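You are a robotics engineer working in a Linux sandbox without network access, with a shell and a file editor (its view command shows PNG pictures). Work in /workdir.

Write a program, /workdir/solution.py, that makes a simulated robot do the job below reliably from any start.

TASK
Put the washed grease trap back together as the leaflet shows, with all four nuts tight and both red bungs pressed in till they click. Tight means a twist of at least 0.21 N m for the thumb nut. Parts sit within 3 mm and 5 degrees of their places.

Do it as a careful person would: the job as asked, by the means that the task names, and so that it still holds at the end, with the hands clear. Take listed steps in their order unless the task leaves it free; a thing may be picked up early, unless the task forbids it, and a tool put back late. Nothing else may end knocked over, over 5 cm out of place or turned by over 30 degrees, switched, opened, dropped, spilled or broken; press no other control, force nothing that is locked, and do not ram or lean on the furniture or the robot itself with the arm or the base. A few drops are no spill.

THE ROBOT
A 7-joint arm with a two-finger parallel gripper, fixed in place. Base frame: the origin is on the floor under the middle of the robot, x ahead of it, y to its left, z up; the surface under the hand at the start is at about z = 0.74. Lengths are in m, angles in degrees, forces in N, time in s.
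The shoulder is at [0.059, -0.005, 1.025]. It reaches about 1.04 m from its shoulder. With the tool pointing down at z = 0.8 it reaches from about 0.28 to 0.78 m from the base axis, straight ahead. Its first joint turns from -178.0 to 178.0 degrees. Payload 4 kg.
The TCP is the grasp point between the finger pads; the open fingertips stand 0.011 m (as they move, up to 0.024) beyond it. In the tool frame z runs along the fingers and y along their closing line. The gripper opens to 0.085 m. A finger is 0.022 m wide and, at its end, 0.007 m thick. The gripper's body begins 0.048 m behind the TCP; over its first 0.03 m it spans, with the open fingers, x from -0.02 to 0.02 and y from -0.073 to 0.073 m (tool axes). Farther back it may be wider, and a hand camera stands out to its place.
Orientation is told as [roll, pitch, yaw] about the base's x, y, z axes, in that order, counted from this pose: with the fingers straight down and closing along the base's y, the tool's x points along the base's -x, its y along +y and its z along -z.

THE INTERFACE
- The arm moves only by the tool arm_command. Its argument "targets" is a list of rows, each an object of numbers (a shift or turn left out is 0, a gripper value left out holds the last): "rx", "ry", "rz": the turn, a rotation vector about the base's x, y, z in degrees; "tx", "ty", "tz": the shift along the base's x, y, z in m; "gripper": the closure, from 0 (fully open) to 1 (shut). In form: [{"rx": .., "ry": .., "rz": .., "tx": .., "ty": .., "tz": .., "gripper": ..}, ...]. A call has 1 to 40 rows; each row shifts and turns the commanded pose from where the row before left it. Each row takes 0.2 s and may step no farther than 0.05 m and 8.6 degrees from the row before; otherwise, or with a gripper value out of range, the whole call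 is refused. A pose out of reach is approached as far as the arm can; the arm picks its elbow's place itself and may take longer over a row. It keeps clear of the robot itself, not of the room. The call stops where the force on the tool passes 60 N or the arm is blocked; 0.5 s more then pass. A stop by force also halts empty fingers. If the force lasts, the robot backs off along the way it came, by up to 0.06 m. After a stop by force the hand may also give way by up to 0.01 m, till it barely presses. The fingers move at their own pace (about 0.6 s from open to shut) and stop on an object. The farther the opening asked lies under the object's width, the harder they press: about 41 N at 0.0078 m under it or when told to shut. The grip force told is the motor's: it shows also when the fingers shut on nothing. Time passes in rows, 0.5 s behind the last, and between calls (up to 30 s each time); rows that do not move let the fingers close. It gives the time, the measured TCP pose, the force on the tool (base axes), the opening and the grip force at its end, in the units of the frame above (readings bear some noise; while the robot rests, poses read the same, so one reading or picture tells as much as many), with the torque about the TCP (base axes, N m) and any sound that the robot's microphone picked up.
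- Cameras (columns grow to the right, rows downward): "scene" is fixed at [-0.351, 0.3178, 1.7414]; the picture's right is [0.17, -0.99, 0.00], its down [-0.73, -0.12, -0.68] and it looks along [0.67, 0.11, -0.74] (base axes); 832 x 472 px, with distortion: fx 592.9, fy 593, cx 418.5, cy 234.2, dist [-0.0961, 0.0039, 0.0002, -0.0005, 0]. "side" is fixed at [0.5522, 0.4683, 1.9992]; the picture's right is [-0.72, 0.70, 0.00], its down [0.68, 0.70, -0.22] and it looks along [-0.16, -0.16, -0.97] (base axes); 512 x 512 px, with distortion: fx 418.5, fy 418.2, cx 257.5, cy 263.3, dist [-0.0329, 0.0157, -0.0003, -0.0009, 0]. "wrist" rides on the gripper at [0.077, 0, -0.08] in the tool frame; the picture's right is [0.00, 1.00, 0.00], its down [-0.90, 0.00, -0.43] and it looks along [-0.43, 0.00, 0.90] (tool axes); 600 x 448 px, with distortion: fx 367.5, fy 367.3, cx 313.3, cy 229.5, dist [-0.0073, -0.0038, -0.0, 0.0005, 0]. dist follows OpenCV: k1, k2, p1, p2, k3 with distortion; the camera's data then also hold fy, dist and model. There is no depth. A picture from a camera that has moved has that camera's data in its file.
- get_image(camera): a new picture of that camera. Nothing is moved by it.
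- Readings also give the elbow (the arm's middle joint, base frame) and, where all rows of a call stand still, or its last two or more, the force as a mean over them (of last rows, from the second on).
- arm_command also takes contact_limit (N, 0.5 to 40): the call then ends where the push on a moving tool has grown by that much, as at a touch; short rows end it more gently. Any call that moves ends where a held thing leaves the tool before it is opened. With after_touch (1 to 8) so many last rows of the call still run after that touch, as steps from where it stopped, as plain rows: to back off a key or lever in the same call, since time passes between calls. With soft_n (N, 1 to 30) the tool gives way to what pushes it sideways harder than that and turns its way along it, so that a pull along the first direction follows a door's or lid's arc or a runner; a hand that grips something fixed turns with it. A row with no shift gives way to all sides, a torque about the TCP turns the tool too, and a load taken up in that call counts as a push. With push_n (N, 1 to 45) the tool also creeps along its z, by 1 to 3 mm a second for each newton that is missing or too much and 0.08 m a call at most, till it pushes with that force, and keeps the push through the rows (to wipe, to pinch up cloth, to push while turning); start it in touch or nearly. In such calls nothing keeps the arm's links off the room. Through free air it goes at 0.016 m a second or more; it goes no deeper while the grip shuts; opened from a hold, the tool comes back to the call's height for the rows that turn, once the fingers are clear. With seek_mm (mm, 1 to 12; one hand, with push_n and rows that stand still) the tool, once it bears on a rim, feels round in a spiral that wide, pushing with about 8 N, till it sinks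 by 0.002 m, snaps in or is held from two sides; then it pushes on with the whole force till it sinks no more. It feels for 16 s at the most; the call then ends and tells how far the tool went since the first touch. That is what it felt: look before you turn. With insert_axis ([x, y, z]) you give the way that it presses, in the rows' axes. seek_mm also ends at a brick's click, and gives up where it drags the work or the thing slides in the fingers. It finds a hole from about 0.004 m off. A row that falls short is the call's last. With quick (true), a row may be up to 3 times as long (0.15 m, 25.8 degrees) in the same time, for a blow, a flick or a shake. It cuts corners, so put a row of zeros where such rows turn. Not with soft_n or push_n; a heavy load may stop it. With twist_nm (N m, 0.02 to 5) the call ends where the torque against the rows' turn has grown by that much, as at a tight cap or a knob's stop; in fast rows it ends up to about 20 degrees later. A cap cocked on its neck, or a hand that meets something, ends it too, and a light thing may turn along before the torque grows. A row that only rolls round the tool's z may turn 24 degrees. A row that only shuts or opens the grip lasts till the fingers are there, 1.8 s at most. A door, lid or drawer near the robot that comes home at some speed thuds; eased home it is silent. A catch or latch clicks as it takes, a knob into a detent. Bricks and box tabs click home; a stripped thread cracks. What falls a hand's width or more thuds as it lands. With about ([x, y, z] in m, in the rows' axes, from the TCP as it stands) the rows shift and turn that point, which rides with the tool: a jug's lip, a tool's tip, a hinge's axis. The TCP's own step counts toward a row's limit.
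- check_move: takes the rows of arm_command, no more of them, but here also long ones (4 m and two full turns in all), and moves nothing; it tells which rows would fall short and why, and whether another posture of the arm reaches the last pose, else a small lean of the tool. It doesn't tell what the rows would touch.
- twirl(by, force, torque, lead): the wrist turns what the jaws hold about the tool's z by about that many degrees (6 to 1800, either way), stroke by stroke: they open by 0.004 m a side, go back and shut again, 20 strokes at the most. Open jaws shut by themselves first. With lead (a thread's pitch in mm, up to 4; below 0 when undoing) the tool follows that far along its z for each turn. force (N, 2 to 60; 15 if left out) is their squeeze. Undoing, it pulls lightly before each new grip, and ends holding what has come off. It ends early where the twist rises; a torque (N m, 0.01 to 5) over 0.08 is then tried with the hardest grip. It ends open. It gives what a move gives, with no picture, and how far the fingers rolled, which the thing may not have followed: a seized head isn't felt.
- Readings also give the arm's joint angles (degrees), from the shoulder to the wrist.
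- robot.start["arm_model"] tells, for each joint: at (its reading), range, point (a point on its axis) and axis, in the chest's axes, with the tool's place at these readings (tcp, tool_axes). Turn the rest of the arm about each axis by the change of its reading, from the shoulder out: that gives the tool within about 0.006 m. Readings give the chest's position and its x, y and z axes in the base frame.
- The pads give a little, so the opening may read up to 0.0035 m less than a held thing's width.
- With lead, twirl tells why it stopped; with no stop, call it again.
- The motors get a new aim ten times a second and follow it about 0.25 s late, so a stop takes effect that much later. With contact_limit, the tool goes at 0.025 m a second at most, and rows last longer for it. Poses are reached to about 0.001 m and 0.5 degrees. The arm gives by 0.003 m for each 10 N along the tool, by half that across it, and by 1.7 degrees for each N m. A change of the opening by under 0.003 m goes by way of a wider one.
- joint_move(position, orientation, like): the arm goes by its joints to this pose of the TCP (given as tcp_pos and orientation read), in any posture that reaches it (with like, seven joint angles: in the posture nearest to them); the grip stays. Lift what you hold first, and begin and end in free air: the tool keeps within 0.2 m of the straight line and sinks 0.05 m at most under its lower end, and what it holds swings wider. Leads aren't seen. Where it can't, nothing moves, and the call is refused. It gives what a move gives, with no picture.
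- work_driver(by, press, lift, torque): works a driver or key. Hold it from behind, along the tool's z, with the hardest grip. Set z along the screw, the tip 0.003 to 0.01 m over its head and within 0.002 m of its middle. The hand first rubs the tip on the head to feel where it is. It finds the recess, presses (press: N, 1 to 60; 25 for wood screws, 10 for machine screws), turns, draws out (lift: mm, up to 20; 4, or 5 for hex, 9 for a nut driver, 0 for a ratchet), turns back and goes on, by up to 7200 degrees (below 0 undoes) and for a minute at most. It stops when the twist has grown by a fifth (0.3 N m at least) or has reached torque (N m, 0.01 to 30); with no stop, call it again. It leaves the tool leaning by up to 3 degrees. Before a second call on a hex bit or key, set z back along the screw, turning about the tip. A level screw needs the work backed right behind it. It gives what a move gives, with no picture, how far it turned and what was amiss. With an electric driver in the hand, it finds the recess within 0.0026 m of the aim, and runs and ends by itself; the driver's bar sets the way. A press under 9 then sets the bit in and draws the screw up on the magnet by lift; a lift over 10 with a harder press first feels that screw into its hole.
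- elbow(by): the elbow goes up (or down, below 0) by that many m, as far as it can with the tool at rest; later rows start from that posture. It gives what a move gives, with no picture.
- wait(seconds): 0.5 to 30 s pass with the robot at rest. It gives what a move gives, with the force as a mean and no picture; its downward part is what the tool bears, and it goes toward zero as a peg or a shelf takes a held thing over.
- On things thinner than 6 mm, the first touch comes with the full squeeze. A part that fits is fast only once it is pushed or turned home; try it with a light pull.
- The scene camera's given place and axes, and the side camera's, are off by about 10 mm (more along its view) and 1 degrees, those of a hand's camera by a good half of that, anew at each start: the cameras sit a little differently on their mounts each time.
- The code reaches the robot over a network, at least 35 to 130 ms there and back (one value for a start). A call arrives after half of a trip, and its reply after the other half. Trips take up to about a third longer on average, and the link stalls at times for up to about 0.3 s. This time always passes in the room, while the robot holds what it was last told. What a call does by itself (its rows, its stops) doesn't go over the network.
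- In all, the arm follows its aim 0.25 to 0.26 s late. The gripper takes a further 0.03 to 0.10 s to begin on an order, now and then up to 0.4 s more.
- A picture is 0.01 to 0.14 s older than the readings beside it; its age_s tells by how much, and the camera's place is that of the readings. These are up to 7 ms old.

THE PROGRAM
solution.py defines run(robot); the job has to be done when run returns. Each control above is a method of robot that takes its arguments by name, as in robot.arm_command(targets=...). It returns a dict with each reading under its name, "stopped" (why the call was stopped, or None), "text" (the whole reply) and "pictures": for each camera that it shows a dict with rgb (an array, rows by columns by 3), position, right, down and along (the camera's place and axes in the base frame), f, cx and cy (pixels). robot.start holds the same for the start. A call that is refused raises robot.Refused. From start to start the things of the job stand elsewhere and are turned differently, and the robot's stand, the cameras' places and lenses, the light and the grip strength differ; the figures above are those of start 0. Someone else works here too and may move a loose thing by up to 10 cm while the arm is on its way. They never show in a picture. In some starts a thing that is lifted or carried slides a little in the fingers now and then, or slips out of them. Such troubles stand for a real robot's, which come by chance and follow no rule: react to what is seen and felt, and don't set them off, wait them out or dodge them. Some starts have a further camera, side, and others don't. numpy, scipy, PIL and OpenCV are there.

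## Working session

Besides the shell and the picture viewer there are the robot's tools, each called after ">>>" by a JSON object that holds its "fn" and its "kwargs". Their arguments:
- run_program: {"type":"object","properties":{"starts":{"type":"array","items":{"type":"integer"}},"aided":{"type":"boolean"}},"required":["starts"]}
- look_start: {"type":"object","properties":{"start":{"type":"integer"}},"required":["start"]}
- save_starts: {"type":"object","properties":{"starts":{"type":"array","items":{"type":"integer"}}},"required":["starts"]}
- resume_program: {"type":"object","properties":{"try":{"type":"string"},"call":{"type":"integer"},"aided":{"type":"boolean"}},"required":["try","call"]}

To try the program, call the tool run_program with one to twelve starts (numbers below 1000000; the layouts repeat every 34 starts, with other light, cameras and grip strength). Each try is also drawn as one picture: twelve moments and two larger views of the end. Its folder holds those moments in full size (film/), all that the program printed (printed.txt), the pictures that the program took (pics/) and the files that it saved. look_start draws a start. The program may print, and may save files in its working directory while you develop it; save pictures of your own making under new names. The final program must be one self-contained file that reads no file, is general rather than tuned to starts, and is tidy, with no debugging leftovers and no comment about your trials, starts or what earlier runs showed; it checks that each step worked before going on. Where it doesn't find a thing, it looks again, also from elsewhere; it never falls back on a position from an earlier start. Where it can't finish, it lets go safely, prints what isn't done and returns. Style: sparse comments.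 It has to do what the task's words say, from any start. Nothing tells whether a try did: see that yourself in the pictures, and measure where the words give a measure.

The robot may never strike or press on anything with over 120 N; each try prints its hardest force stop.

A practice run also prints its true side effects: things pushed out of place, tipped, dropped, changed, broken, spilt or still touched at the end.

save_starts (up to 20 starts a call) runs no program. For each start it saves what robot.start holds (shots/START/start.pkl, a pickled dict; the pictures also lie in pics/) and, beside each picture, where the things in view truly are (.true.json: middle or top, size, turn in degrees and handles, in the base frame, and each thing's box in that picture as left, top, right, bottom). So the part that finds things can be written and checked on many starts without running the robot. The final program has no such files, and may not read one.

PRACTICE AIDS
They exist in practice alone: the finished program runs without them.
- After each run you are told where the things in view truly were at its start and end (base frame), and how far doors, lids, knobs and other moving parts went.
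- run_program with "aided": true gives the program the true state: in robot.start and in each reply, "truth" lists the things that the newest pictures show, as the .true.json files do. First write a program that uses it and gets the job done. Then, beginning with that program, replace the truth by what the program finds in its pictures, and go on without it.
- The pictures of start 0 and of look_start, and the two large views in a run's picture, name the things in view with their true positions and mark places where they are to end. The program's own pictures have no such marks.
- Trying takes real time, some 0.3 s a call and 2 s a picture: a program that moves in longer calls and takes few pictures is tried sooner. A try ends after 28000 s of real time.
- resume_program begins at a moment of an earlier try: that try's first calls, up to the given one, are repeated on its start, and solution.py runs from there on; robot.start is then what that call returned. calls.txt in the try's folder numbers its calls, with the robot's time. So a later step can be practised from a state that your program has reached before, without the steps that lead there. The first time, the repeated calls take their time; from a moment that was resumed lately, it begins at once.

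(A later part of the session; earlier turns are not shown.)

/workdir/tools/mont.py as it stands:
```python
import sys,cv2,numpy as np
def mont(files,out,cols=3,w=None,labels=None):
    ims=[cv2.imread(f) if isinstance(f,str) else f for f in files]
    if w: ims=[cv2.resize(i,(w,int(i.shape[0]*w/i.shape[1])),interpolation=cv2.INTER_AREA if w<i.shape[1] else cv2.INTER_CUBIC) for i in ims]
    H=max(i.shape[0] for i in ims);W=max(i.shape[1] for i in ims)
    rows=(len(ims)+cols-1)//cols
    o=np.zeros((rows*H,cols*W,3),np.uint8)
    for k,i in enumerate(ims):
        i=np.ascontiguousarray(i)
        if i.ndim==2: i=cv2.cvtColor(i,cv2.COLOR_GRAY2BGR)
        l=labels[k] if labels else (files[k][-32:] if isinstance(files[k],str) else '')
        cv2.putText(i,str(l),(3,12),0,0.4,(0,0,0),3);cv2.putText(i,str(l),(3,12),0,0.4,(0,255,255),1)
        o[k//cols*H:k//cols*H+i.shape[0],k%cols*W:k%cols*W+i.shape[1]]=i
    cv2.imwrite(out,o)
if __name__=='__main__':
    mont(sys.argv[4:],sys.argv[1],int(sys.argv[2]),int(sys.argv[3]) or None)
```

>>> {"fn": "look_start", "kwargs": {"start": 6}}

```text
t: 0.0
tcp_pos: [-0.0051, 0.3763, 1.0784]
orientation: [0.0, 0.0, 0.0]
wrist_force: [0.3, 0.8, -0.3]
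torque: [0.0, 0.0, 0.02]
finger_gap: 0.0851
grip_force: 0.0
joint angles: [96.6, 9.9, -3.7, 89.5, 0.6, 80.6, 79.7]
elbow: [0.0573, 0.071, 1.4389]
chest position: [0.0001, 0.0001, 1.0247]
chest axes: [[1.0, -0.0002, 0.0], [0.0002, 1.0, 0.0], [0.0, 0.0, 1.0]]
pictures: runs/003_start6/pics/000_scene.png, runs/003_start6/pics/000_wrist.png, runs/003_start6/pics/000_side.png
```

View /workdir/runs/003_start6/pics/000_scene.png

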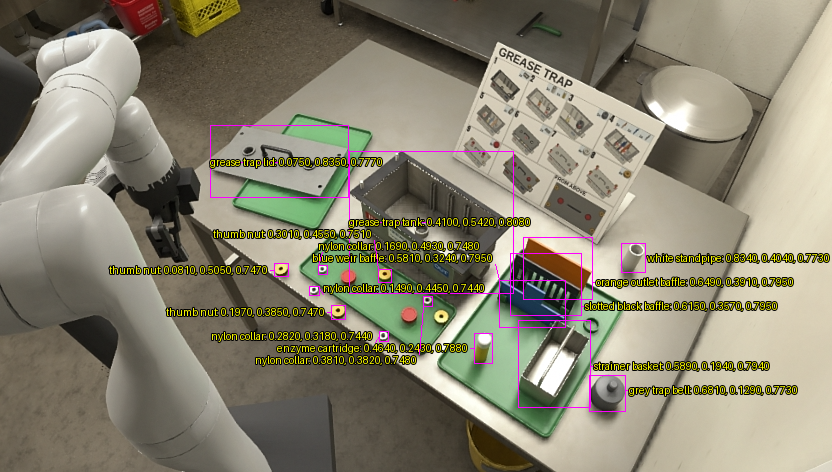

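```bash
cd /workdir; python3 - <<'E'
import pickle,numpy as np
for s in range(40):
    d=pickle.load(open(f'shots/{s}/start.pkl','rb'))
    print(s,[(c,np.round(p['position'],2).tolist(),round(p['f']),p['rgb'].shape[:2]) for c,p in d['pictures'].items() if c!='wrist'], d['pictures']['wrist']['f'],d['pictures']['wrist']['cx'],d['pictures']['wrist']['cy'],np.round(d['joint angles']).astype(int).tolist()) if s<12 else None
E
python3 tools/mont.py v/a.png 4 500 $(for i in 1 2 4 8 13 18 22 24 26 29 31 33; do echo shots/$i/pics/000_side.png; done)
```

```text
0 [('scene', [-0.35, 0.32, 1.74], 593, (472, 832)), ('side', [0.55, 0.47, 2.0], 418, (512, 512))] 367.5 313.3 229.5 [-15, 14, -47, 100, 11, 71, 145]
1 [('scene', [0.04, 0.7, 1.57], 561, (472, 832)), ('side', [0.27, -0.31, 1.94], 501, (512, 512))] 367.5 313.3 229.5 [0, 21, 37, 84, -12, 80, -143]
2 [('scene', [0.21, 0.01, 1.95], 593, (472, 832)), ('side', [0.69, 0.59, 1.95], 431, (512, 512))] 367.5 313.3 229.5 [62, 16, -1, 80, 0, 84, 116]
3 [('scene', [-0.49, 0.47, 1.59], 556, (472, 832)), ('side', [0.13, 0.32, 1.97], 429, (512, 512))] 367.5 313.3 229.5 [-31, 25, -65, 88, 22, 82, 144]
4 [('scene', [-0.36, 0.5, 1.75], 567, (472, 832)), ('side', [0.09, 0.03, 1.91], 500, (512, 512))] 367.5 313.3 229.5 [-43, 32, -85, 78, 32, 97, 143]
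5 [('scene', [-0.17, 1.08, 1.49], 439, (472, 832)), ('side', [0.52, -0.02, 2.26], 593, (512, 512))] 367.5 313.3 229.5 [86, 8, -1, 92, 0, 80, 93]
6 [('scene', [0.27, -0.16, 1.74], 545, (472, 832)), ('side', [0.08, 0.11, 2.26], 558, (512, 512))] 367.5 313.3 229.5 [97, 10, -4, 90, 1, 81, 80]
7 [('scene', [-0.29, 0.78, 1.64], 479, (472, 832)), ('side', [0.18, -0.16, 2.25], 607, (512, 512))] 367.5 313.3 229.5 [89, 8, -2, 85, 0, 87, 90]
8 [('scene', [0.08, 0.76, 1.46], 552, (472, 832)), ('side', [0.13, -0.1, 2.28], 568, (512, 512))] 367.5 313.3 229.5 [-1, 16, 30, 78, -8, 88, -150]
9 [('scene', [-0.48, 0.58, 1.47], 593, (472, 832)), ('side', [0.44, -0.13, 1.94], 589, (512, 512))] 367.5 313.3 229.5 [48, 15, 1, 87, 0, 78, 133]
10 [('scene', [-0.48, 0.93, 1.55], 525, (472, 832)), ('side', [0.33, -0.05, 2.28], 672, (512, 512))] 367.5 313.3 229.5 [73, 19, -5, 84, 2, 77, 101]
11 [('scene', [0.46, 0.36, 1.74], 556, (472, 832)), ('side', [0.65, -0.54, 2.29], 636, (512, 512))] 367.5 313.3 229.5 [-89, 20, 0, 80, 0, 79, -90]
```

View /workdir/v/a.png

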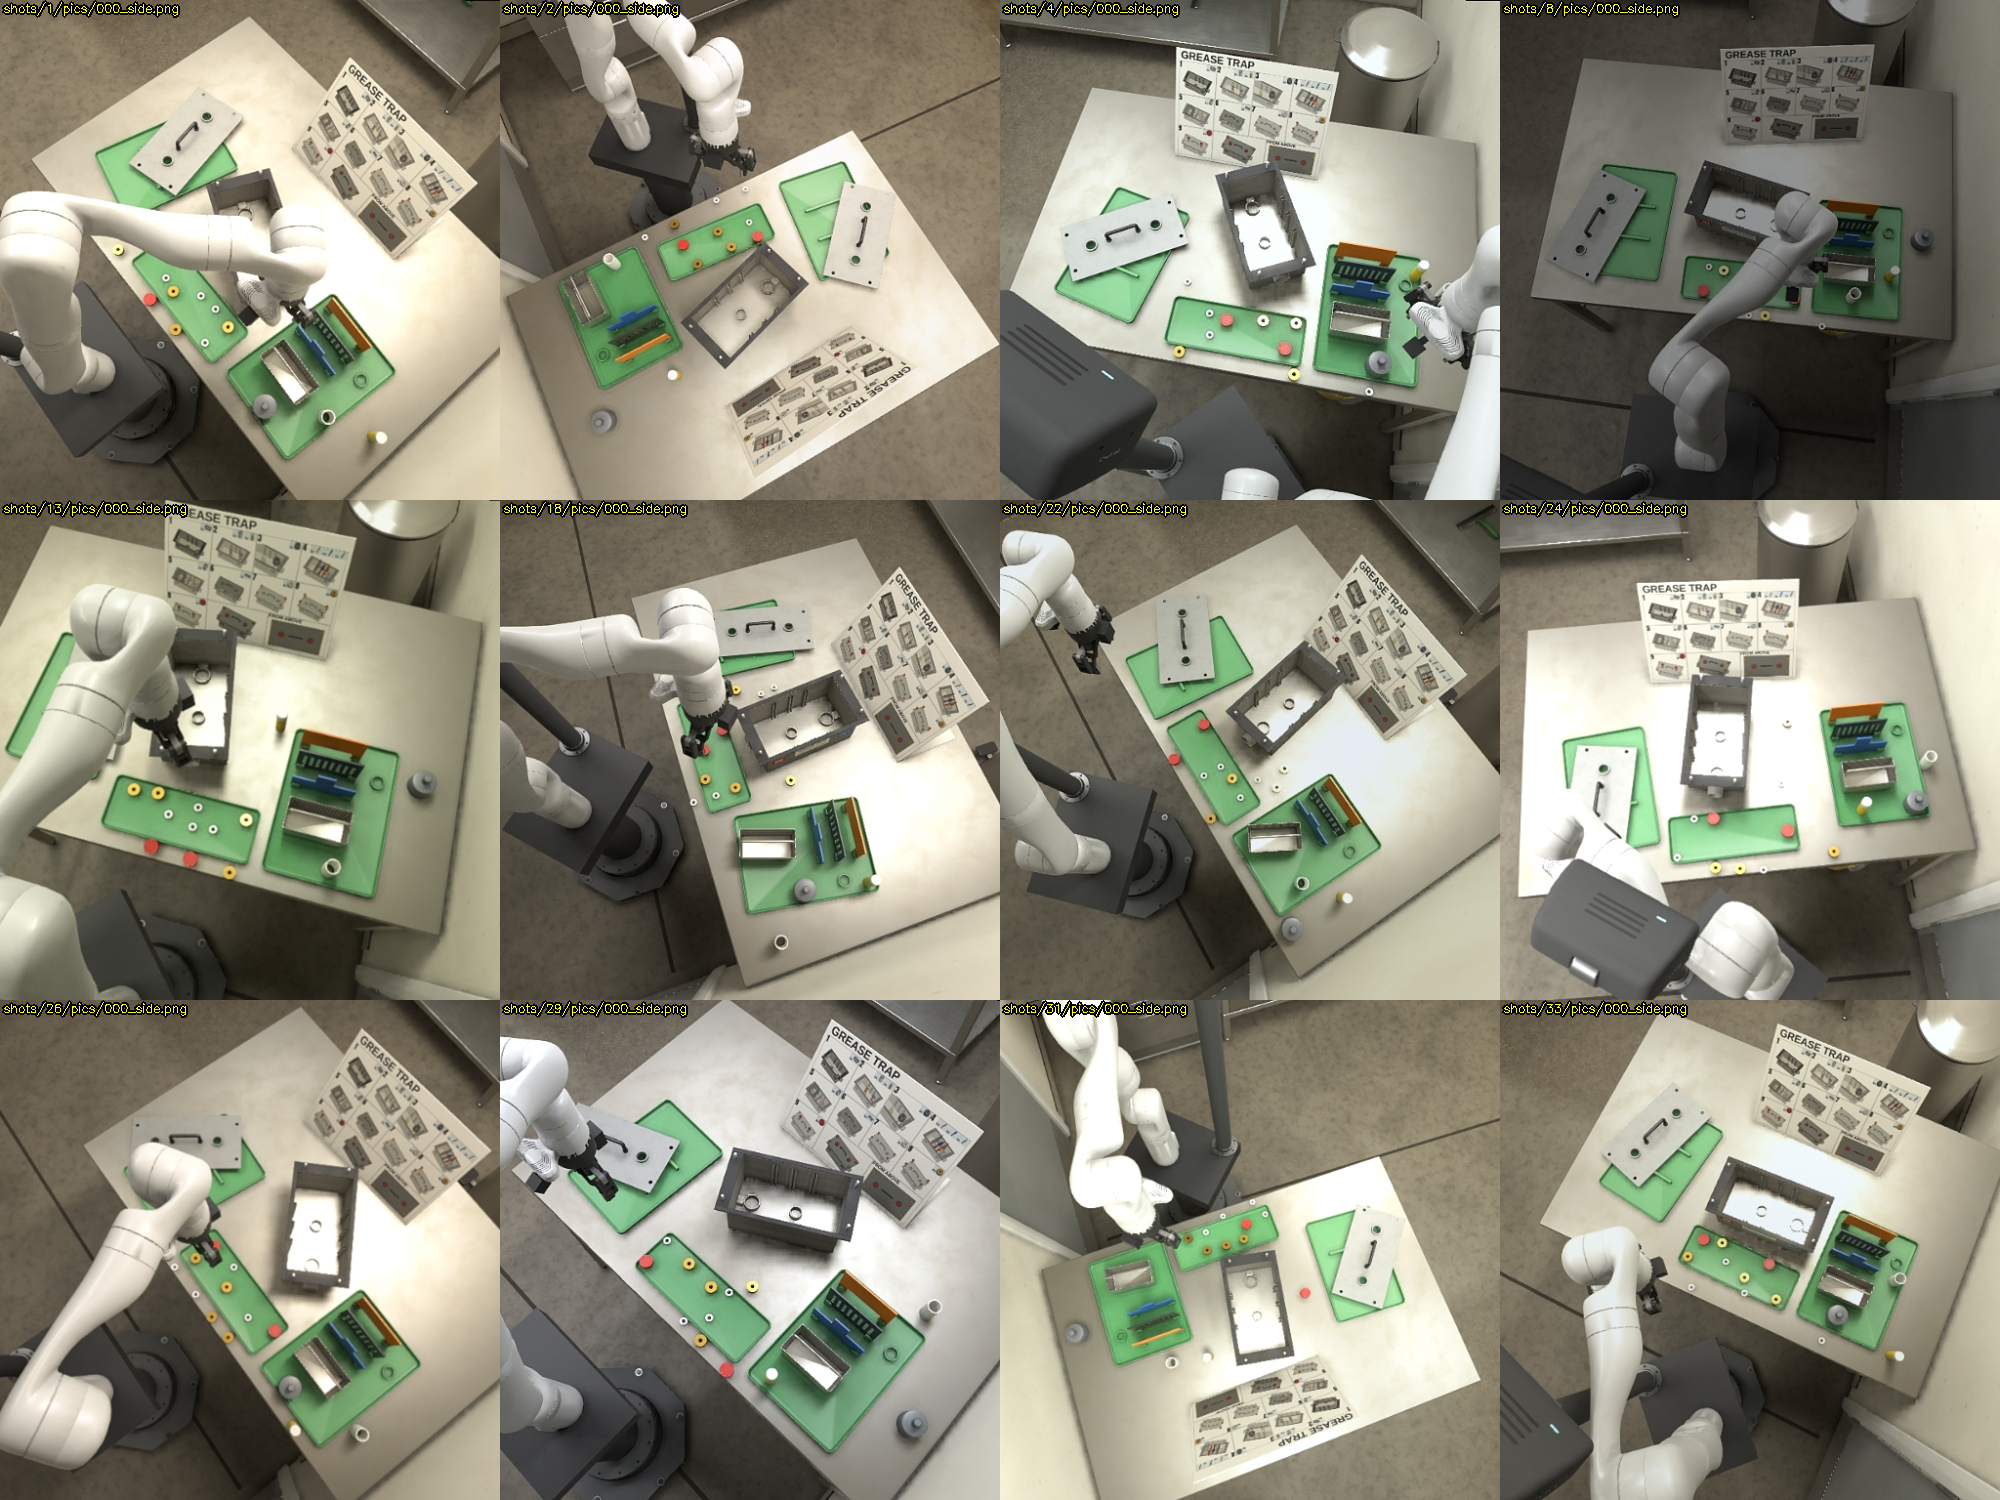

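```bash
cd /workdir; python3 - <<'E'
import pickle,numpy as np,cv2
d=pickle.load(open('shots/1/start.pkl','rb'))
def ray(p,u,v):
    K=np.array([[p['f'],0,p['cx']],[0,p['fy'],p['cy']],[0,0,1]])
    x,y=cv2.undistortPoints(np.array([[[u,v]]],float),K,p['dist'])[0,0]
    r=p['right']*x+p['down']*y+p['along'];return p['position'],r/np.linalg.norm(r)
def tri(rs):
    A=sum(np.eye(3)-np.outer(r,r) for o,r in rs);b=sum((np.eye(3)-np.outer(r,r))@o for o,r in rs);return np.linalg.solve(A,b)
s=832/660;t=512/500
for a,b in [((187,92),(349,57)),((300,44),(499,188)),((339,132),(418,258)),((239,193),(294,146))]:
    print(tri([ray(d['pictures']['scene'],a[0]*s,a[1]*s),ray(d['pictures']['side'],b[0]*t,b[1]*t)]))
E
cat > tools/base0.py <<'E'
import numpy as np, pickle, cv2
from scipy.spatial.transform import Rotation as Rot
R0=np.diag([-1.,1.,-1.])
def rot_of(o): return Rot.from_euler('xyz',o,degrees=True).as_matrix()@R0
def ori_of(R): return Rot.from_matrix(R@R0).as_euler('xyz',degrees=True)
class A:
    def __init__(s,robot): s.r=robot; s.last=robot.start; s.pics=[]
    @property
    def p(s): return np.array(s.last['tcp_pos'])
    @property
    def R(s): return rot_of(s.last['orientation'])
    def cmd(s,rows,**k):
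        s.last=s.r.arm_command(targets=rows,**k); return s.last
    def go(s,p=None,R=None,g=None,step=0.045,**k):
        d=np.zeros(3) if p is None else np.array(p)-s.p
        w=np.zeros(3) if R is None else Rot.from_matrix(R@s.R.T).as_rotvec(degrees=True)
        n=int(max(1,np.ceil(np.linalg.norm(d)/step),np.ceil(np.linalg.norm(w)/8)))
        row=dict(zip(['tx','ty','tz','rx','ry','rz'],map(float,np.r_[d,w]/n)))
        if g is not None: row['gripper']=g
        r=s.cmd([row]*n,**k)
        print('go',None if p is None else np.round(p,4),'->',r['t'],r['tcp_pos'],r['orientation'],r['joint angles'],r['wrist_force'],r['finger_gap'],r['stopped'],list(r['pictures']))
        return r
    def jm(s,p,R,like=None):
        k={} if like is None else dict(like=like)
        s.last=r=s.r.joint_move(position=list(map(float,p)),orientation=list(map(float,ori_of(R))),**k)
        print('jm',np.round(p,4),'->',r['t'],r['tcp_pos'],r['orientation'],r['joint angles'],r['stopped'])
    def pic(s,cam='wrist'):
        r=s.r.get_image(camera=cam); p=dict(r['pictures'][cam]); p['tcp']=s.last['tcp_pos']; p['ori']=s.last['orientation']; p['truth']=r.get('truth');p['cam']=cam
        s.pics.append(p); return r
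    def save(s): pickle.dump(s.pics,open('views.pkl','wb'))
CAMP=np.array([0.077,0,-0.081]);CAMA=np.array([-0.4295,0,0.903])
def view_pose(target,dist,R):
    return np.array(target)-R@CAMA*dist-R@CAMP
def Ryp(yaw,tilt=0): return Rot.from_euler('ZY',[yaw,-tilt],degrees=True).as_matrix()@R0
E
```

```text
[0.95498894 0.14793193 1.01894233]
[ 0.97804376 -0.30028922  0.99605507]
[ 0.83651618 -0.29991275  0.72875332]
[0.81236057 0.15078895 0.76129369]
```

```bash
cd /workdir; cat tools/base0.py > solution.py; cat >> solution.py <<'E'
def run(robot):
    a=A(robot)
    print(robot.start.get('truth'))
    c=np.array([0.895,-0.075,0.88]);up=np.array([0.47,0.02,0.88]);rt=np.array([0.05,-1,0])
    R=Ryp(20,20)
    r=a.go(view_pose(c,0.42,R),R); print(r['text']); print({k:v for k,v in r.items() if k not in('pictures','text','truth')}); r=a.pic(); print({k:v for k,v in r.items() if k not in('pictures','truth')})
    for i,v in enumerate([0.11,0.02,-0.07]):
        R=Ryp(20,[25,22,12][i])
        for u in [0.165,0.055,-0.055,-0.165][::1 if i%2==0 else -1]:
            a.go(view_pose(c+up*(v+0.005)+rt*u,0.175,R),R); a.pic()
    a.go([0.55,0,1.1],Ryp(20,0))
    a.save()
E
```

```text
(no output)
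```

>>> {"fn": "run_program", "kwargs": {"starts": [1], "aided": true}}

```text
start 1: the program ran to its end; ended at 33 s after 27 calls; force stops 0; side effects: none; picture: runs/004_start1/film.png
truly, at the start (base frame, m): grease trap tank middle [0.562, 0.001, 0.808], turned 67.0 degrees; strainer basket middle [0.415, -0.298, 0.794], turned -4.0 degrees; slotted black baffle middle [0.545, -0.303, 0.795], turned -4.0 degrees; blue weir baffle middle [0.498, -0.3, 0.795], turned -4.0 degrees; orange outlet baffle middle [0.593, -0.306, 0.795], turned -4.0 degrees; enzyme cartridge middle [0.473, -0.535, 0.784], turned 94.0 degrees; white standpipe middle [0.415, -0.43, 0.777], turned 71.0 degrees; grey trap bell middle [0.322, -0.321, 0.777], turned -60.0 degrees; grease trap lid middle [0.619, 0.363, 0.777], turned -166.0 degrees; nylon collar middle [0.379, -0.064, 0.748], turned -38.0 degrees; nylon collar middle [0.307, -0.113, 0.748], turned 52.0 degrees; nylon collar middle [0.332, 0.08, 0.748], turned 165.0 degrees; nylon collar middle [0.372, -0.014, 0.748], turned -127.0 degrees; thumb nut middle [0.271, -0.042, 0.747], turned 150.0 degrees; thumb nut middle [0.325, 0.038, 0.751], turned 13.0 degrees; thumb nut middle [0.282, 0.22, 0.747], turned -47.0 degrees
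truly, at the end (base frame, m): grease trap tank middle [0.562, 0.001, 0.808], turned 67.0 degrees; strainer basket middle [0.415, -0.298, 0.794], turned -4.0 degrees; slotted black baffle middle [0.545, -0.303, 0.795], turned -4.0 degrees; blue weir baffle middle [0.498, -0.3, 0.795], turned -4.0 degrees; orange outlet baffle middle [0.593, -0.306, 0.795], turned -4.0 degrees; enzyme cartridge middle [0.473, -0.535, 0.784], turned 94.0 degrees; white standpipe middle [0.415, -0.43, 0.777], turned 71.0 degrees; grey trap bell middle [0.322, -0.321, 0.777], turned -60.0 degrees; grease trap lid middle [0.619, 0.363, 0.777], turned -166.0 degrees; nylon collar middle [0.379, -0.064, 0.748], turned -38.0 degrees; nylon collar middle [0.307, -0.113, 0.748], turned 52.0 degrees; nylon collar middle [0.332, 0.08, 0.748], turned 165.0 degrees; nylon collar middle [0.372, -0.014, 0.748], turned -127.0 degrees; thumb nut middle [0.271, -0.042, 0.747], turned 150.0 degrees; thumb nut middle [0.325, 0.038, 0.751], turned 13.0 degrees; thumb nut middle [0.282, 0.22, 0.747], turned -47.0 degrees
9.6, 19.8], 'wrist_force': [0.5, -0.6, 0.1], 'torque': [0.04, -0.02, 0.03], 'finger_gap': 0.0851, 'grip_force': 0.0, 'joint angles': [-9.3, 40.6, 26.9, 37.9, -31.5, 90.0, -136.0], 'elbow': [0.3292, -0.0487, 1.3448], "joints allow a turn about the tool's z of": [40.0, -330.0], 'chest position': [-0.0001, -0.0001, 1.0248], 'chest axes': [[1.0, 0.0, 0.0], [0.0, 1.0, 0.0], [0.0, 0.0, 1.0]]}
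{'stopped': None, 'text': 'taken', 'taken': ''}
go [ 0.9283 -0.2483  1.0518] -> 3.9 [0.7707, -0.1733, 1.1014] [-0.2, -21.8, 20.1] [-19.0, 59.2, 23.9, 1.9, -37.3, 101.6, -145.0] [-0.4, -0.8, 0.2] 0.0851 None []
go [ 0.9228 -0.1383  1.0518] -> 6.4 [0.7783, -0.17, 1.098] [-0.6, -22.3, 20.2] [-18.4, 59.5, 25.4, 2.0, -38.7, 100.4, -145.1] [0.4, 0.2, 0.3] 0.0851 None []
go [ 0.9173 -0.0283  1.0518] -> 8.7 [0.7906, -0.1558, 1.0919] [-0.7, -23.1, 20.1] [-17.1, 60.2, 28.1, 1.8, -41.3, 99.0, -146.4] [0.4, -0.4, -0.1] 0.0851 None []
go [0.9118 0.0817 1.0518] -> 11.2 [0.8095, -0.1156, 1.0842] [-0.8, -23.6, 20.1] [-13.0, 60.9, 36.1, 1.9, -47.9, 97.1, -149.6] [-0.9, -0.3, 0.7] 0.0851 None []
go [0.873  0.0812 0.9741] -> 15.0 [0.865, 0.0654, 0.9839] [-0.2, -22.6, 20.0] [2.9, 69.4, 46.2, 1.7, -52.5, 87.8, -162.7] [-1.2, 0.6, 0.2] 0.0851 None []
go [ 0.8785 -0.0288  0.9741] -> 17.1 [0.8677, 0.0338, 0.9795] [-0.3, -22.7, 20.0] [0.4, 69.7, 48.8, 1.7, -56.0, 87.7, -160.2] [0.1, -0.4, -0.3] 0.0851 None []
go [ 0.884  -0.1388  0.9741] -> 19.4 [0.8686, 0.0014, 0.9783] [-0.4, -22.9, 19.9] [-2.2, 69.8, 51.4, 1.8, -59.5, 87.7, -157.8] [0.6, -0.7, 1.2] 0.0851 None []
go [ 0.8895 -0.2488  0.9741] -> 21.3 [0.8684, -0.0198, 0.9765] [-0.4, -23.1, 20.0] [-4.1, 70.1, 50.8, 1.5, -59.7, 87.7, -156.1] [0.7, -0.9, -1.0] 0.0851 None []
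go [ 0.8593 -0.2462  0.8985] -> 23.2 [0.8668, -0.0376, 0.9705] [-0.6, -22.6, 20.1] [-5.2, 70.3, 52.1, 2.1, -61.0, 87.8, -154.5] [-0.3, -0.5, 0.4] 0.0851 None []
go [ 0.8538 -0.1362  0.8985] -> 25.5 [0.8624, -0.0538, 0.9575] [-0.4, -21.4, 20.0] [-6.2, 71.1, 56.8, 2.3, -65.7, 88.3, -153.2] [0.4, 0.3, 0.1] 0.0851 None []
go [ 0.8483 -0.0262  0.8985] -> 27.1 [0.8551, -0.0448, 0.9375] [-0.4, -18.6, 19.9] [-4.8, 72.3, 59.9, 2.5, -67.2, 89.5, -154.2] [0.0, -0.4, -0.5] 0.0851 None []
go [0.8428 0.0838 0.8985] -> 29.6 [0.8457, 0.0401, 0.9106] [-0.8, -14.5, 20.4] [2.9, 74.2, 73.4, 2.1, -77.0, 91.2, -161.2] [0.1, -0.7, -0.1] 0.0851 None []
go [0.55 0.   1.1 ] -> 33.3 [0.5502, -0.0012, 1.0995] [0.4, -0.2, 19.8] [37.2, 42.3, 86.8, 66.7, -44.4, 105.2, -125.8] [-0.3, -0.3, -0.4] 0.0851 None []
```

```bash
cd /workdir; ls runs/004_start1 runs/004_start1/pics; head -c 300 runs/004_start1/printed.txt; echo; sed -n 2,16p runs/004_start1/printed.txt | cut -c1-400; head -5 runs/004_start1/calls.txt | cut -c1-300; python3 tools/mont.py v/a.png 3 0 $(ls runs/004_start1/pics/*wrist.png | sed -n '2p;3p;6p;7p;10p;14p')
```

```text
runs/004_start1:
calls.txt
film
film.png
pics
printed.txt
solution.py
views.pkl

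runs/004_start1/pics:
000_scene.json
000_scene.png
000_side.json
000_side.png
000_wrist.json
000_wrist.png
002_wrist.json
002_wrist.png
004_wrist.json
004_wrist.png
007_wrist.json
007_wrist.png
009_wrist.json
009_wrist.png
011_wrist.json
011_wrist.png
014_wrist.json
014_wrist.png
016_wrist.json
016_wrist.png
018_wrist.json
018_wrist.png
021_wrist.json
021_wrist.png
023_wrist.json
023_wrist.png
025_wrist.json
025_wrist.png
028_wrist.json
028_wrist.png
030_wrist.json
030_wrist.png
[{'name': 'grease trap tank', 'centre': [0.562, 0.001, 0.808], 'size': [0.312, 0.166, 0.136], 'yaw': 67.0, 'tilt': 0, 'foot_top_z': [0.74, 0.876]}, {'name': 'strainer basket', 'centre': [0.415, -0.298, 0.794], 'size': [0.071, 0.138, 0.1], 'yaw': -4.0, 'tilt': 0, 'foot_top_z': [0.744, 0.844]}, {'name
go [ 0.7078 -0.1431  1.1249] -> 1.8 [0.7068, -0.1441, 1.1251] [-0.1, -19.6, 19.8] [-9.3, 40.6, 26.9, 37.9, -31.5, 90.0, -136.0] [0.5, -0.6, 0.1] 0.0851 None []
t: 1.8
tcp_pos: [0.7068, -0.1441, 1.1251]
orientation: [-0.1, -19.6, 19.8]
wrist_force: [0.5, -0.6, 0.1]
torque: [0.04, -0.02, 0.03]
finger_gap: 0.0851
grip_force: 0.0
joint angles: [-9.3, 40.6, 26.9, 37.9, -31.5, 90.0, -136.0]
elbow: [0.3292, -0.0487, 1.3448]
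joints allow a turn about the tool's z of: [40.0, -330.0]
chest position: [-0.0001, -0.0001, 1.0248]
chest axes: [[1.0, 0.0, 0.0], [0.0, 1.0, 0.0], [0.0, 0.0, 1.0]]
{'stopped': None, 't': 1.8, 'tcp_pos': [0.7068, -0.1441, 1.1251], 'orientation': [-0.1, -19.6, 19.8], 'wrist_force': [0.5, -0.6, 0.1], 'torque': [0.04, -0.02, 0.03], 'finger_gap': 0.0851, 'grip_force': 0.0, 'joint angles': [-9.3, 40.6, 26.9, 37.9, -31.5, 90.0, -136.0], 'elbow': [0.3292, -0.0487, 1.3448], "joints allow a turn about the tool's z of": [40.0, -330.0], 'chest position': [-0.0001, -0.00
{'stopped': None, 'text': 'taken', 'taken': ''}
1 1.8 s arm_command
2 1.9 s get_image
3 3.9 s arm_command
4 4.0 s get_image
5 6.4 s arm_command
```

View /workdir/v/a.png

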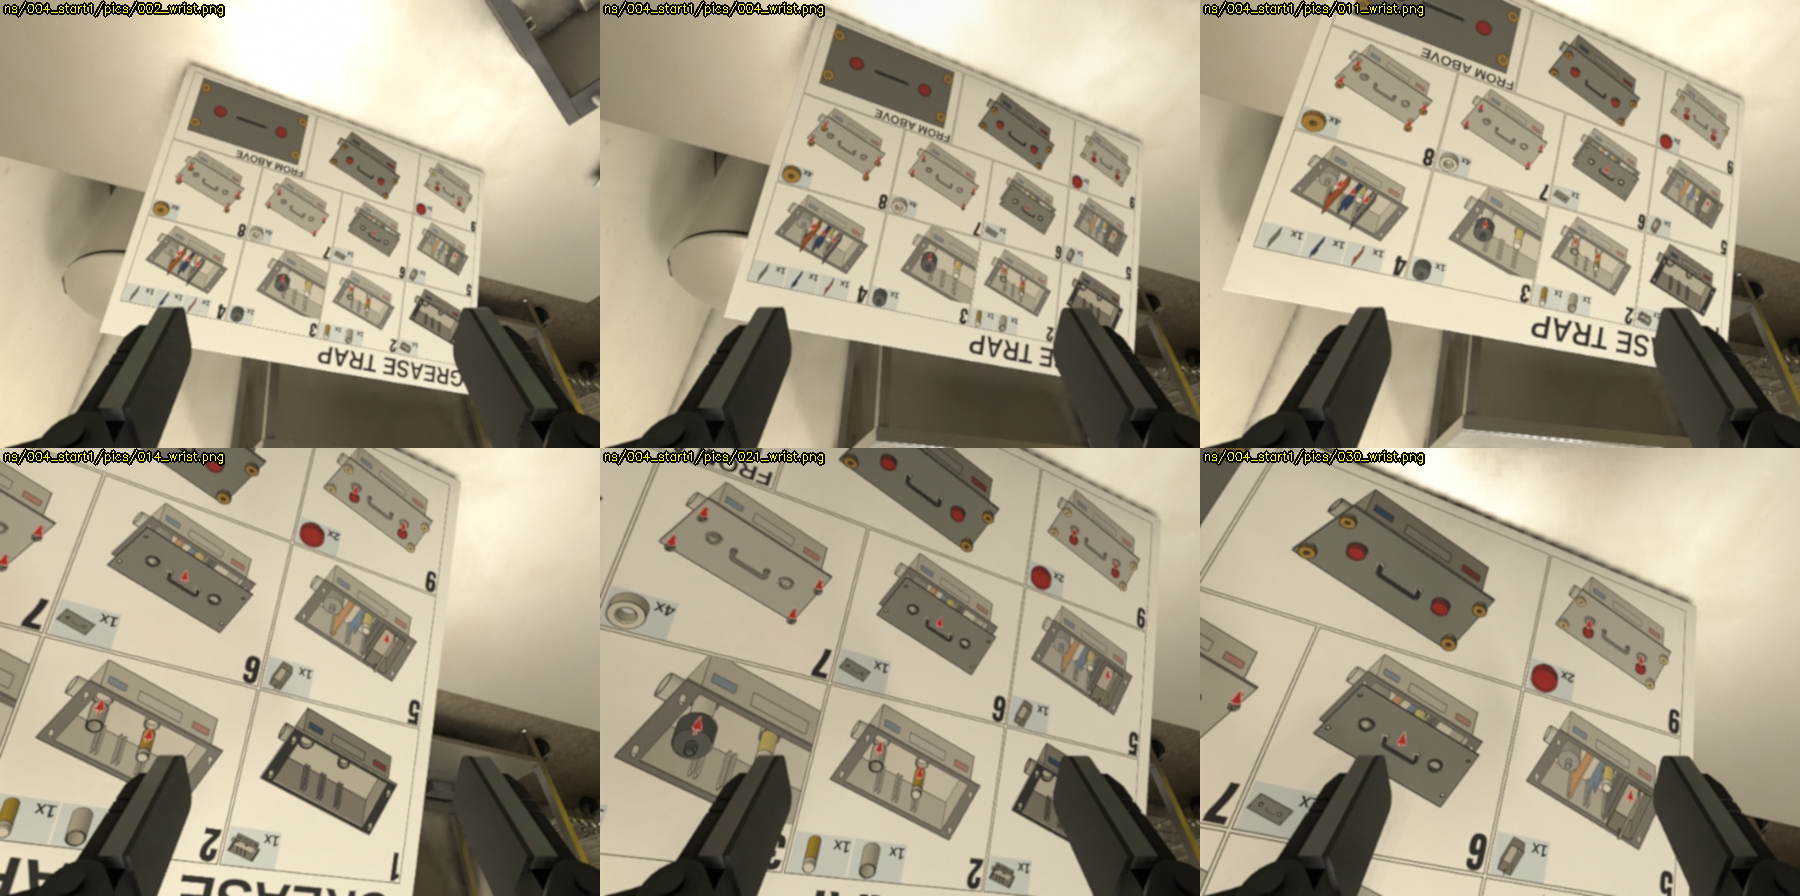

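```bash
cd /workdir; cat tools/base0.py > solution.py; cat >> solution.py <<'E'
def run(robot):
    a=A(robot)
    c=np.array([0.895,-0.075,0.88]);up=np.array([0.47,0.02,0.88]);rt=np.array([0.05,-1,0])
    for u,v,yaw,t in [(0.16,0.085,-3,42),(0.05,0.085,5,40),(-0.06,0.085,12,40),(-0.17,0.0,20,36)]:
        R=Ryp(yaw,t)
        a.go(view_pose(c+up*v+rt*u,0.165,R),R); a.pic()
    a.go([0.6,0,1.1],Ryp(20,0))
    T=np.array([0.562,0.001,0.80])
    for yaw,t,d in [(67,-25,.34),(67,0,.3),(157,0,.28),(157,-25,.30),(157,-25,.24),(247,0,.3),(337,5,.28)]:
        R=Ryp(yaw,t); a.go(view_pose(T,d,R),R); a.pic()
    a.go([0.5,-0.25,1.05],Ryp(250,0))
    for tg,yaw,t,d in [((0.545,-0.303,0.80),266,0,.22),((0.545,-0.303,0.80),176,-25,.22),((0.575,-0.303,0.80),176,5,.22),((0.415,-0.298,0.80),176,0,.2),((0.415,-0.298,0.80),86,-25,.2),((0.415,-0.298,0.80),86,10,.2),((0.545,-0.303,0.80),40,20,.22),((0.5,-0.3,0.80),0,20,.22),((0.415,-0.298,0.80),0,15,.22),((0.44,-0.48,0.79),-10,25,.24),((0.322,-0.321,0.78),40,30,.18)]:
        R=Ryp(yaw,t); a.go(view_pose(tg,d,R),R); a.pic()
    a.go([0.4,-0.2,1.05],Ryp(90,0))
    for tg,yaw,t,d in [((0.32,0.0,0.75),90,-25,.36),((0.32,0.06,0.75),90,25,.2),((0.32,0.1,0.75),90,35,.18),((0.32,0.06,0.75),90,0,.18)]:
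        R=Ryp(yaw,t); a.go(view_pose(tg,d,R),R); a.pic()
    a.go([0.4,0.2,1.0],Ryp(90,0))
    for tg,yaw,t,d in [((0.619,0.363,0.77),104,-25,.3),((0.619,0.363,0.77),90,25,.26)]:
        R=Ryp(yaw,t); a.go(view_pose(tg,d,R),R); a.pic()
    a.save()
E
```

```text
(no output)
```

>>> {"fn": "run_program", "kwargs": {"starts": [1]}}

```text
start 1: the program ran to its end; ended at 75 s after 60 calls; force stops 0; side effects: none; picture: runs/005_start1/film.png
truly, at the start (base frame, m): grease trap tank middle [0.562, 0.001, 0.808], turned 67.0 degrees; strainer basket middle [0.415, -0.298, 0.794], turned -4.0 degrees; slotted black baffle middle [0.545, -0.303, 0.795], turned -4.0 degrees; blue weir baffle middle [0.498, -0.3, 0.795], turned -4.0 degrees; orange outlet baffle middle [0.593, -0.306, 0.795], turned -4.0 degrees; enzyme cartridge middle [0.473, -0.535, 0.784], turned 94.0 degrees; white standpipe middle [0.415, -0.43, 0.777], turned 71.0 degrees; grey trap bell middle [0.322, -0.321, 0.777], turned -60.0 degrees; grease trap lid middle [0.619, 0.363, 0.777], turned -166.0 degrees; nylon collar middle [0.379, -0.064, 0.748], turned -38.0 degrees; nylon collar middle [0.307, -0.113, 0.748], turned 52.0 degrees; nylon collar middle [0.332, 0.08, 0.748], turned 165.0 degrees; nylon collar middle [0.372, -0.014, 0.748], turned -127.0 degrees; thumb nut middle [0.271, -0.042, 0.747], turned 150.0 degrees; thumb nut middle [0.325, 0.038, 0.751], turned 13.0 degrees; thumb nut middle [0.282, 0.22, 0.747], turned -47.0 degrees
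truly, at the end (base frame, m): grease trap tank middle [0.562, 0.001, 0.808], turned 67.0 degrees; strainer basket middle [0.415, -0.298, 0.794], turned -4.0 degrees; slotted black baffle middle [0.545, -0.303, 0.795], turned -4.0 degrees; blue weir baffle middle [0.498, -0.3, 0.795], turned -4.0 degrees; orange outlet baffle middle [0.593, -0.306, 0.795], turned -4.0 degrees; enzyme cartridge middle [0.473, -0.535, 0.784], turned 94.0 degrees; white standpipe middle [0.415, -0.43, 0.777], turned 71.0 degrees; grey trap bell middle [0.322, -0.321, 0.777], turned -60.0 degrees; grease trap lid middle [0.619, 0.363, 0.777], turned -166.0 degrees; nylon collar middle [0.379, -0.064, 0.748], turned -38.0 degrees; nylon collar middle [0.307, -0.113, 0.748], turned 52.0 degrees; nylon collar middle [0.332, 0.08, 0.748], turned 165.0 degrees; nylon collar middle [0.372, -0.014, 0.748], turned -127.0 degrees; thumb nut middle [0.271, -0.042, 0.747], turned 150.0 degrees; thumb nut middle [0.325, 0.038, 0.751], turned 13.0 degrees; thumb nut middle [0.282, 0.22, 0.747], turned -47.0 degrees
9 -0.2986  0.8996] -> 39.4 [0.4242, -0.2993, 0.9] [0.2, -0.1, 176.2] [-43.0, 30.5, -5.3, 94.1, 3.5, 55.4, 32.6] [-0.5, 0.2, 0.4] 0.0851 None []
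go [ 0.4174 -0.2641  0.894 ] -> 43.4 [0.4152, -0.2642, 0.8938] [-0.2, 25.4, 86.1] [7.2, 27.7, 37.6, 114.2, 12.5, 33.9, -78.0] [-0.8, -0.1, 0.5] 0.0851 None []
go [ 0.4132 -0.324   0.8965] -> 45.1 [0.414, -0.3241, 0.896] [0.0, -10.2, 85.9] [-38.1, 36.4, 15.3, 85.9, -17.3, 67.4, -35.0] [0.9, 0.2, -0.8] 0.0851 None []
go [ 0.5016 -0.3394  0.9046] -> 47.1 [0.5013, -0.34, 0.9045] [0.2, -20.1, 39.9] [-37.2, 40.7, 20.5, 79.6, -36.4, 67.7, -70.8] [0.3, -0.3, -1.0] 0.0851 None []
go [ 0.4433 -0.3     0.9046] -> 49.6 [0.4435, -0.3001, 0.9053] [0.1, -20.0, 0.2] [-25.8, 26.4, 30.0, 108.2, -43.4, 44.1, -97.2] [-0.1, 0.2, 0.4] 0.0851 None []
go [ 0.3677 -0.298   0.9091] -> 51.0 [0.368, -0.2979, 0.9087] [-0.5, -15.0, -0.2] [-26.1, 21.6, 34.8, 114.0, -35.9, 45.1, -97.1] [0.1, -0.4, 0.8] 0.0851 None []
go [ 0.3602 -0.4659  0.902 ] -> 53.3 [0.3606, -0.4649, 0.9017] [0.5, -24.9, -10.0] [-49.1, 35.4, 31.0, 96.0, -52.3, 53.9, -83.5] [-0.3, -0.8, 0.5] 0.0851 None []
go [ 0.2906 -0.3474  0.8505] -> 56.2 [0.2905, -0.3483, 0.85] [-0.4, -30.1, 40.2] [-64.3, 38.4, 18.0, 102.5, -41.7, 64.7, -33.2] [-1.0, 0.1, -0.3] 0.0851 None []
go [ 0.4  -0.2   1.05] -> 58.6 [0.3997, -0.1995, 1.0509] [0.1, 0.3, 89.8] [-21.0, 12.0, 11.8, 92.2, -2.2, 76.0, -57.1] [-0.3, -0.1, 0.0] 0.0851 None []
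go [0.32   0.0328 1.004 ] -> 60.6 [0.3199, 0.0327, 1.0031] [-0.1, 25.2, 90.1] [17.5, 5.6, -16.0, 115.3, 23.3, 75.1, -132.7] [0.0, -0.3, -0.6] 0.0851 None []
go [0.32   0.0098 0.8365] -> 63.0 [0.3205, 0.009, 0.8379] [0.2, -25.6, 90.2] [-43.4, 26.4, -23.0, 133.3, -24.3, 34.7, -46.4] [0.1, -0.2, -1.0] 0.0851 None []
go [0.32   0.053  0.8166] -> 64.2 [0.3202, 0.0531, 0.8167] [0.0, -34.6, 89.9] [-47.3, 36.7, -29.5, 135.5, -32.5, 28.6, -38.2] [-0.3, -0.1, 0.0] 0.0851 None []
go [0.32   0.0597 0.8315] -> 66.2 [0.3194, 0.0587, 0.8311] [0.0, -0.5, 90.2] [17.7, 18.0, 7.1, 136.7, -6.2, 25.4, -95.1] [-0.3, 0.3, 0.2] 0.0851 None []
go [0.4 0.2 1. ] -> 68.1 [0.3991, 0.2015, 1.0004] [-0.1, 0.5, 90.0] [35.8, 14.4, 6.3, 98.5, -1.2, 67.3, -119.2] [0.5, 0.4, -0.6] 0.0851 None []
go [0.611  0.3953 0.964 ] -> 72.5 [0.5886, 0.3736, 0.9671] [-0.6, 22.2, 102.3] [44.9, 70.5, 33.2, 2.2, -11.0, 117.3, -112.8] [0.5, 0.6, -0.3] 0.0851 None []
go [0.619  0.2666 0.8947] -> 75.2 [0.6185, 0.2666, 0.8949] [0.0, -25.1, 90.0] [21.5, 45.2, 15.2, 73.6, -40.3, 63.4, -82.1] [-0.2, -0.2, 0.4] 0.0851 None []
```

```bash
cd /workdir; python3 - <<'E'
import pickle,cv2,sys
sys.path.insert(0,'tools');from mont import mont
V=pickle.load(open('runs/005_start1/views.pkl','rb'))
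im=[v['rgb'][::-1,::-1,::-1].copy() for v in V]
mont(im[:4],'v/a.png',2,900,list(range(4)))
mont(im[4:10],'v/b.png',3,660,list(range(4,10)))
mont(im[11:20],'v/c.png',3,660,list(range(11,20)))
mont(im[20:],'v/d.png',3,660,list(range(20,30)))
E
```

```text
(no output)
```

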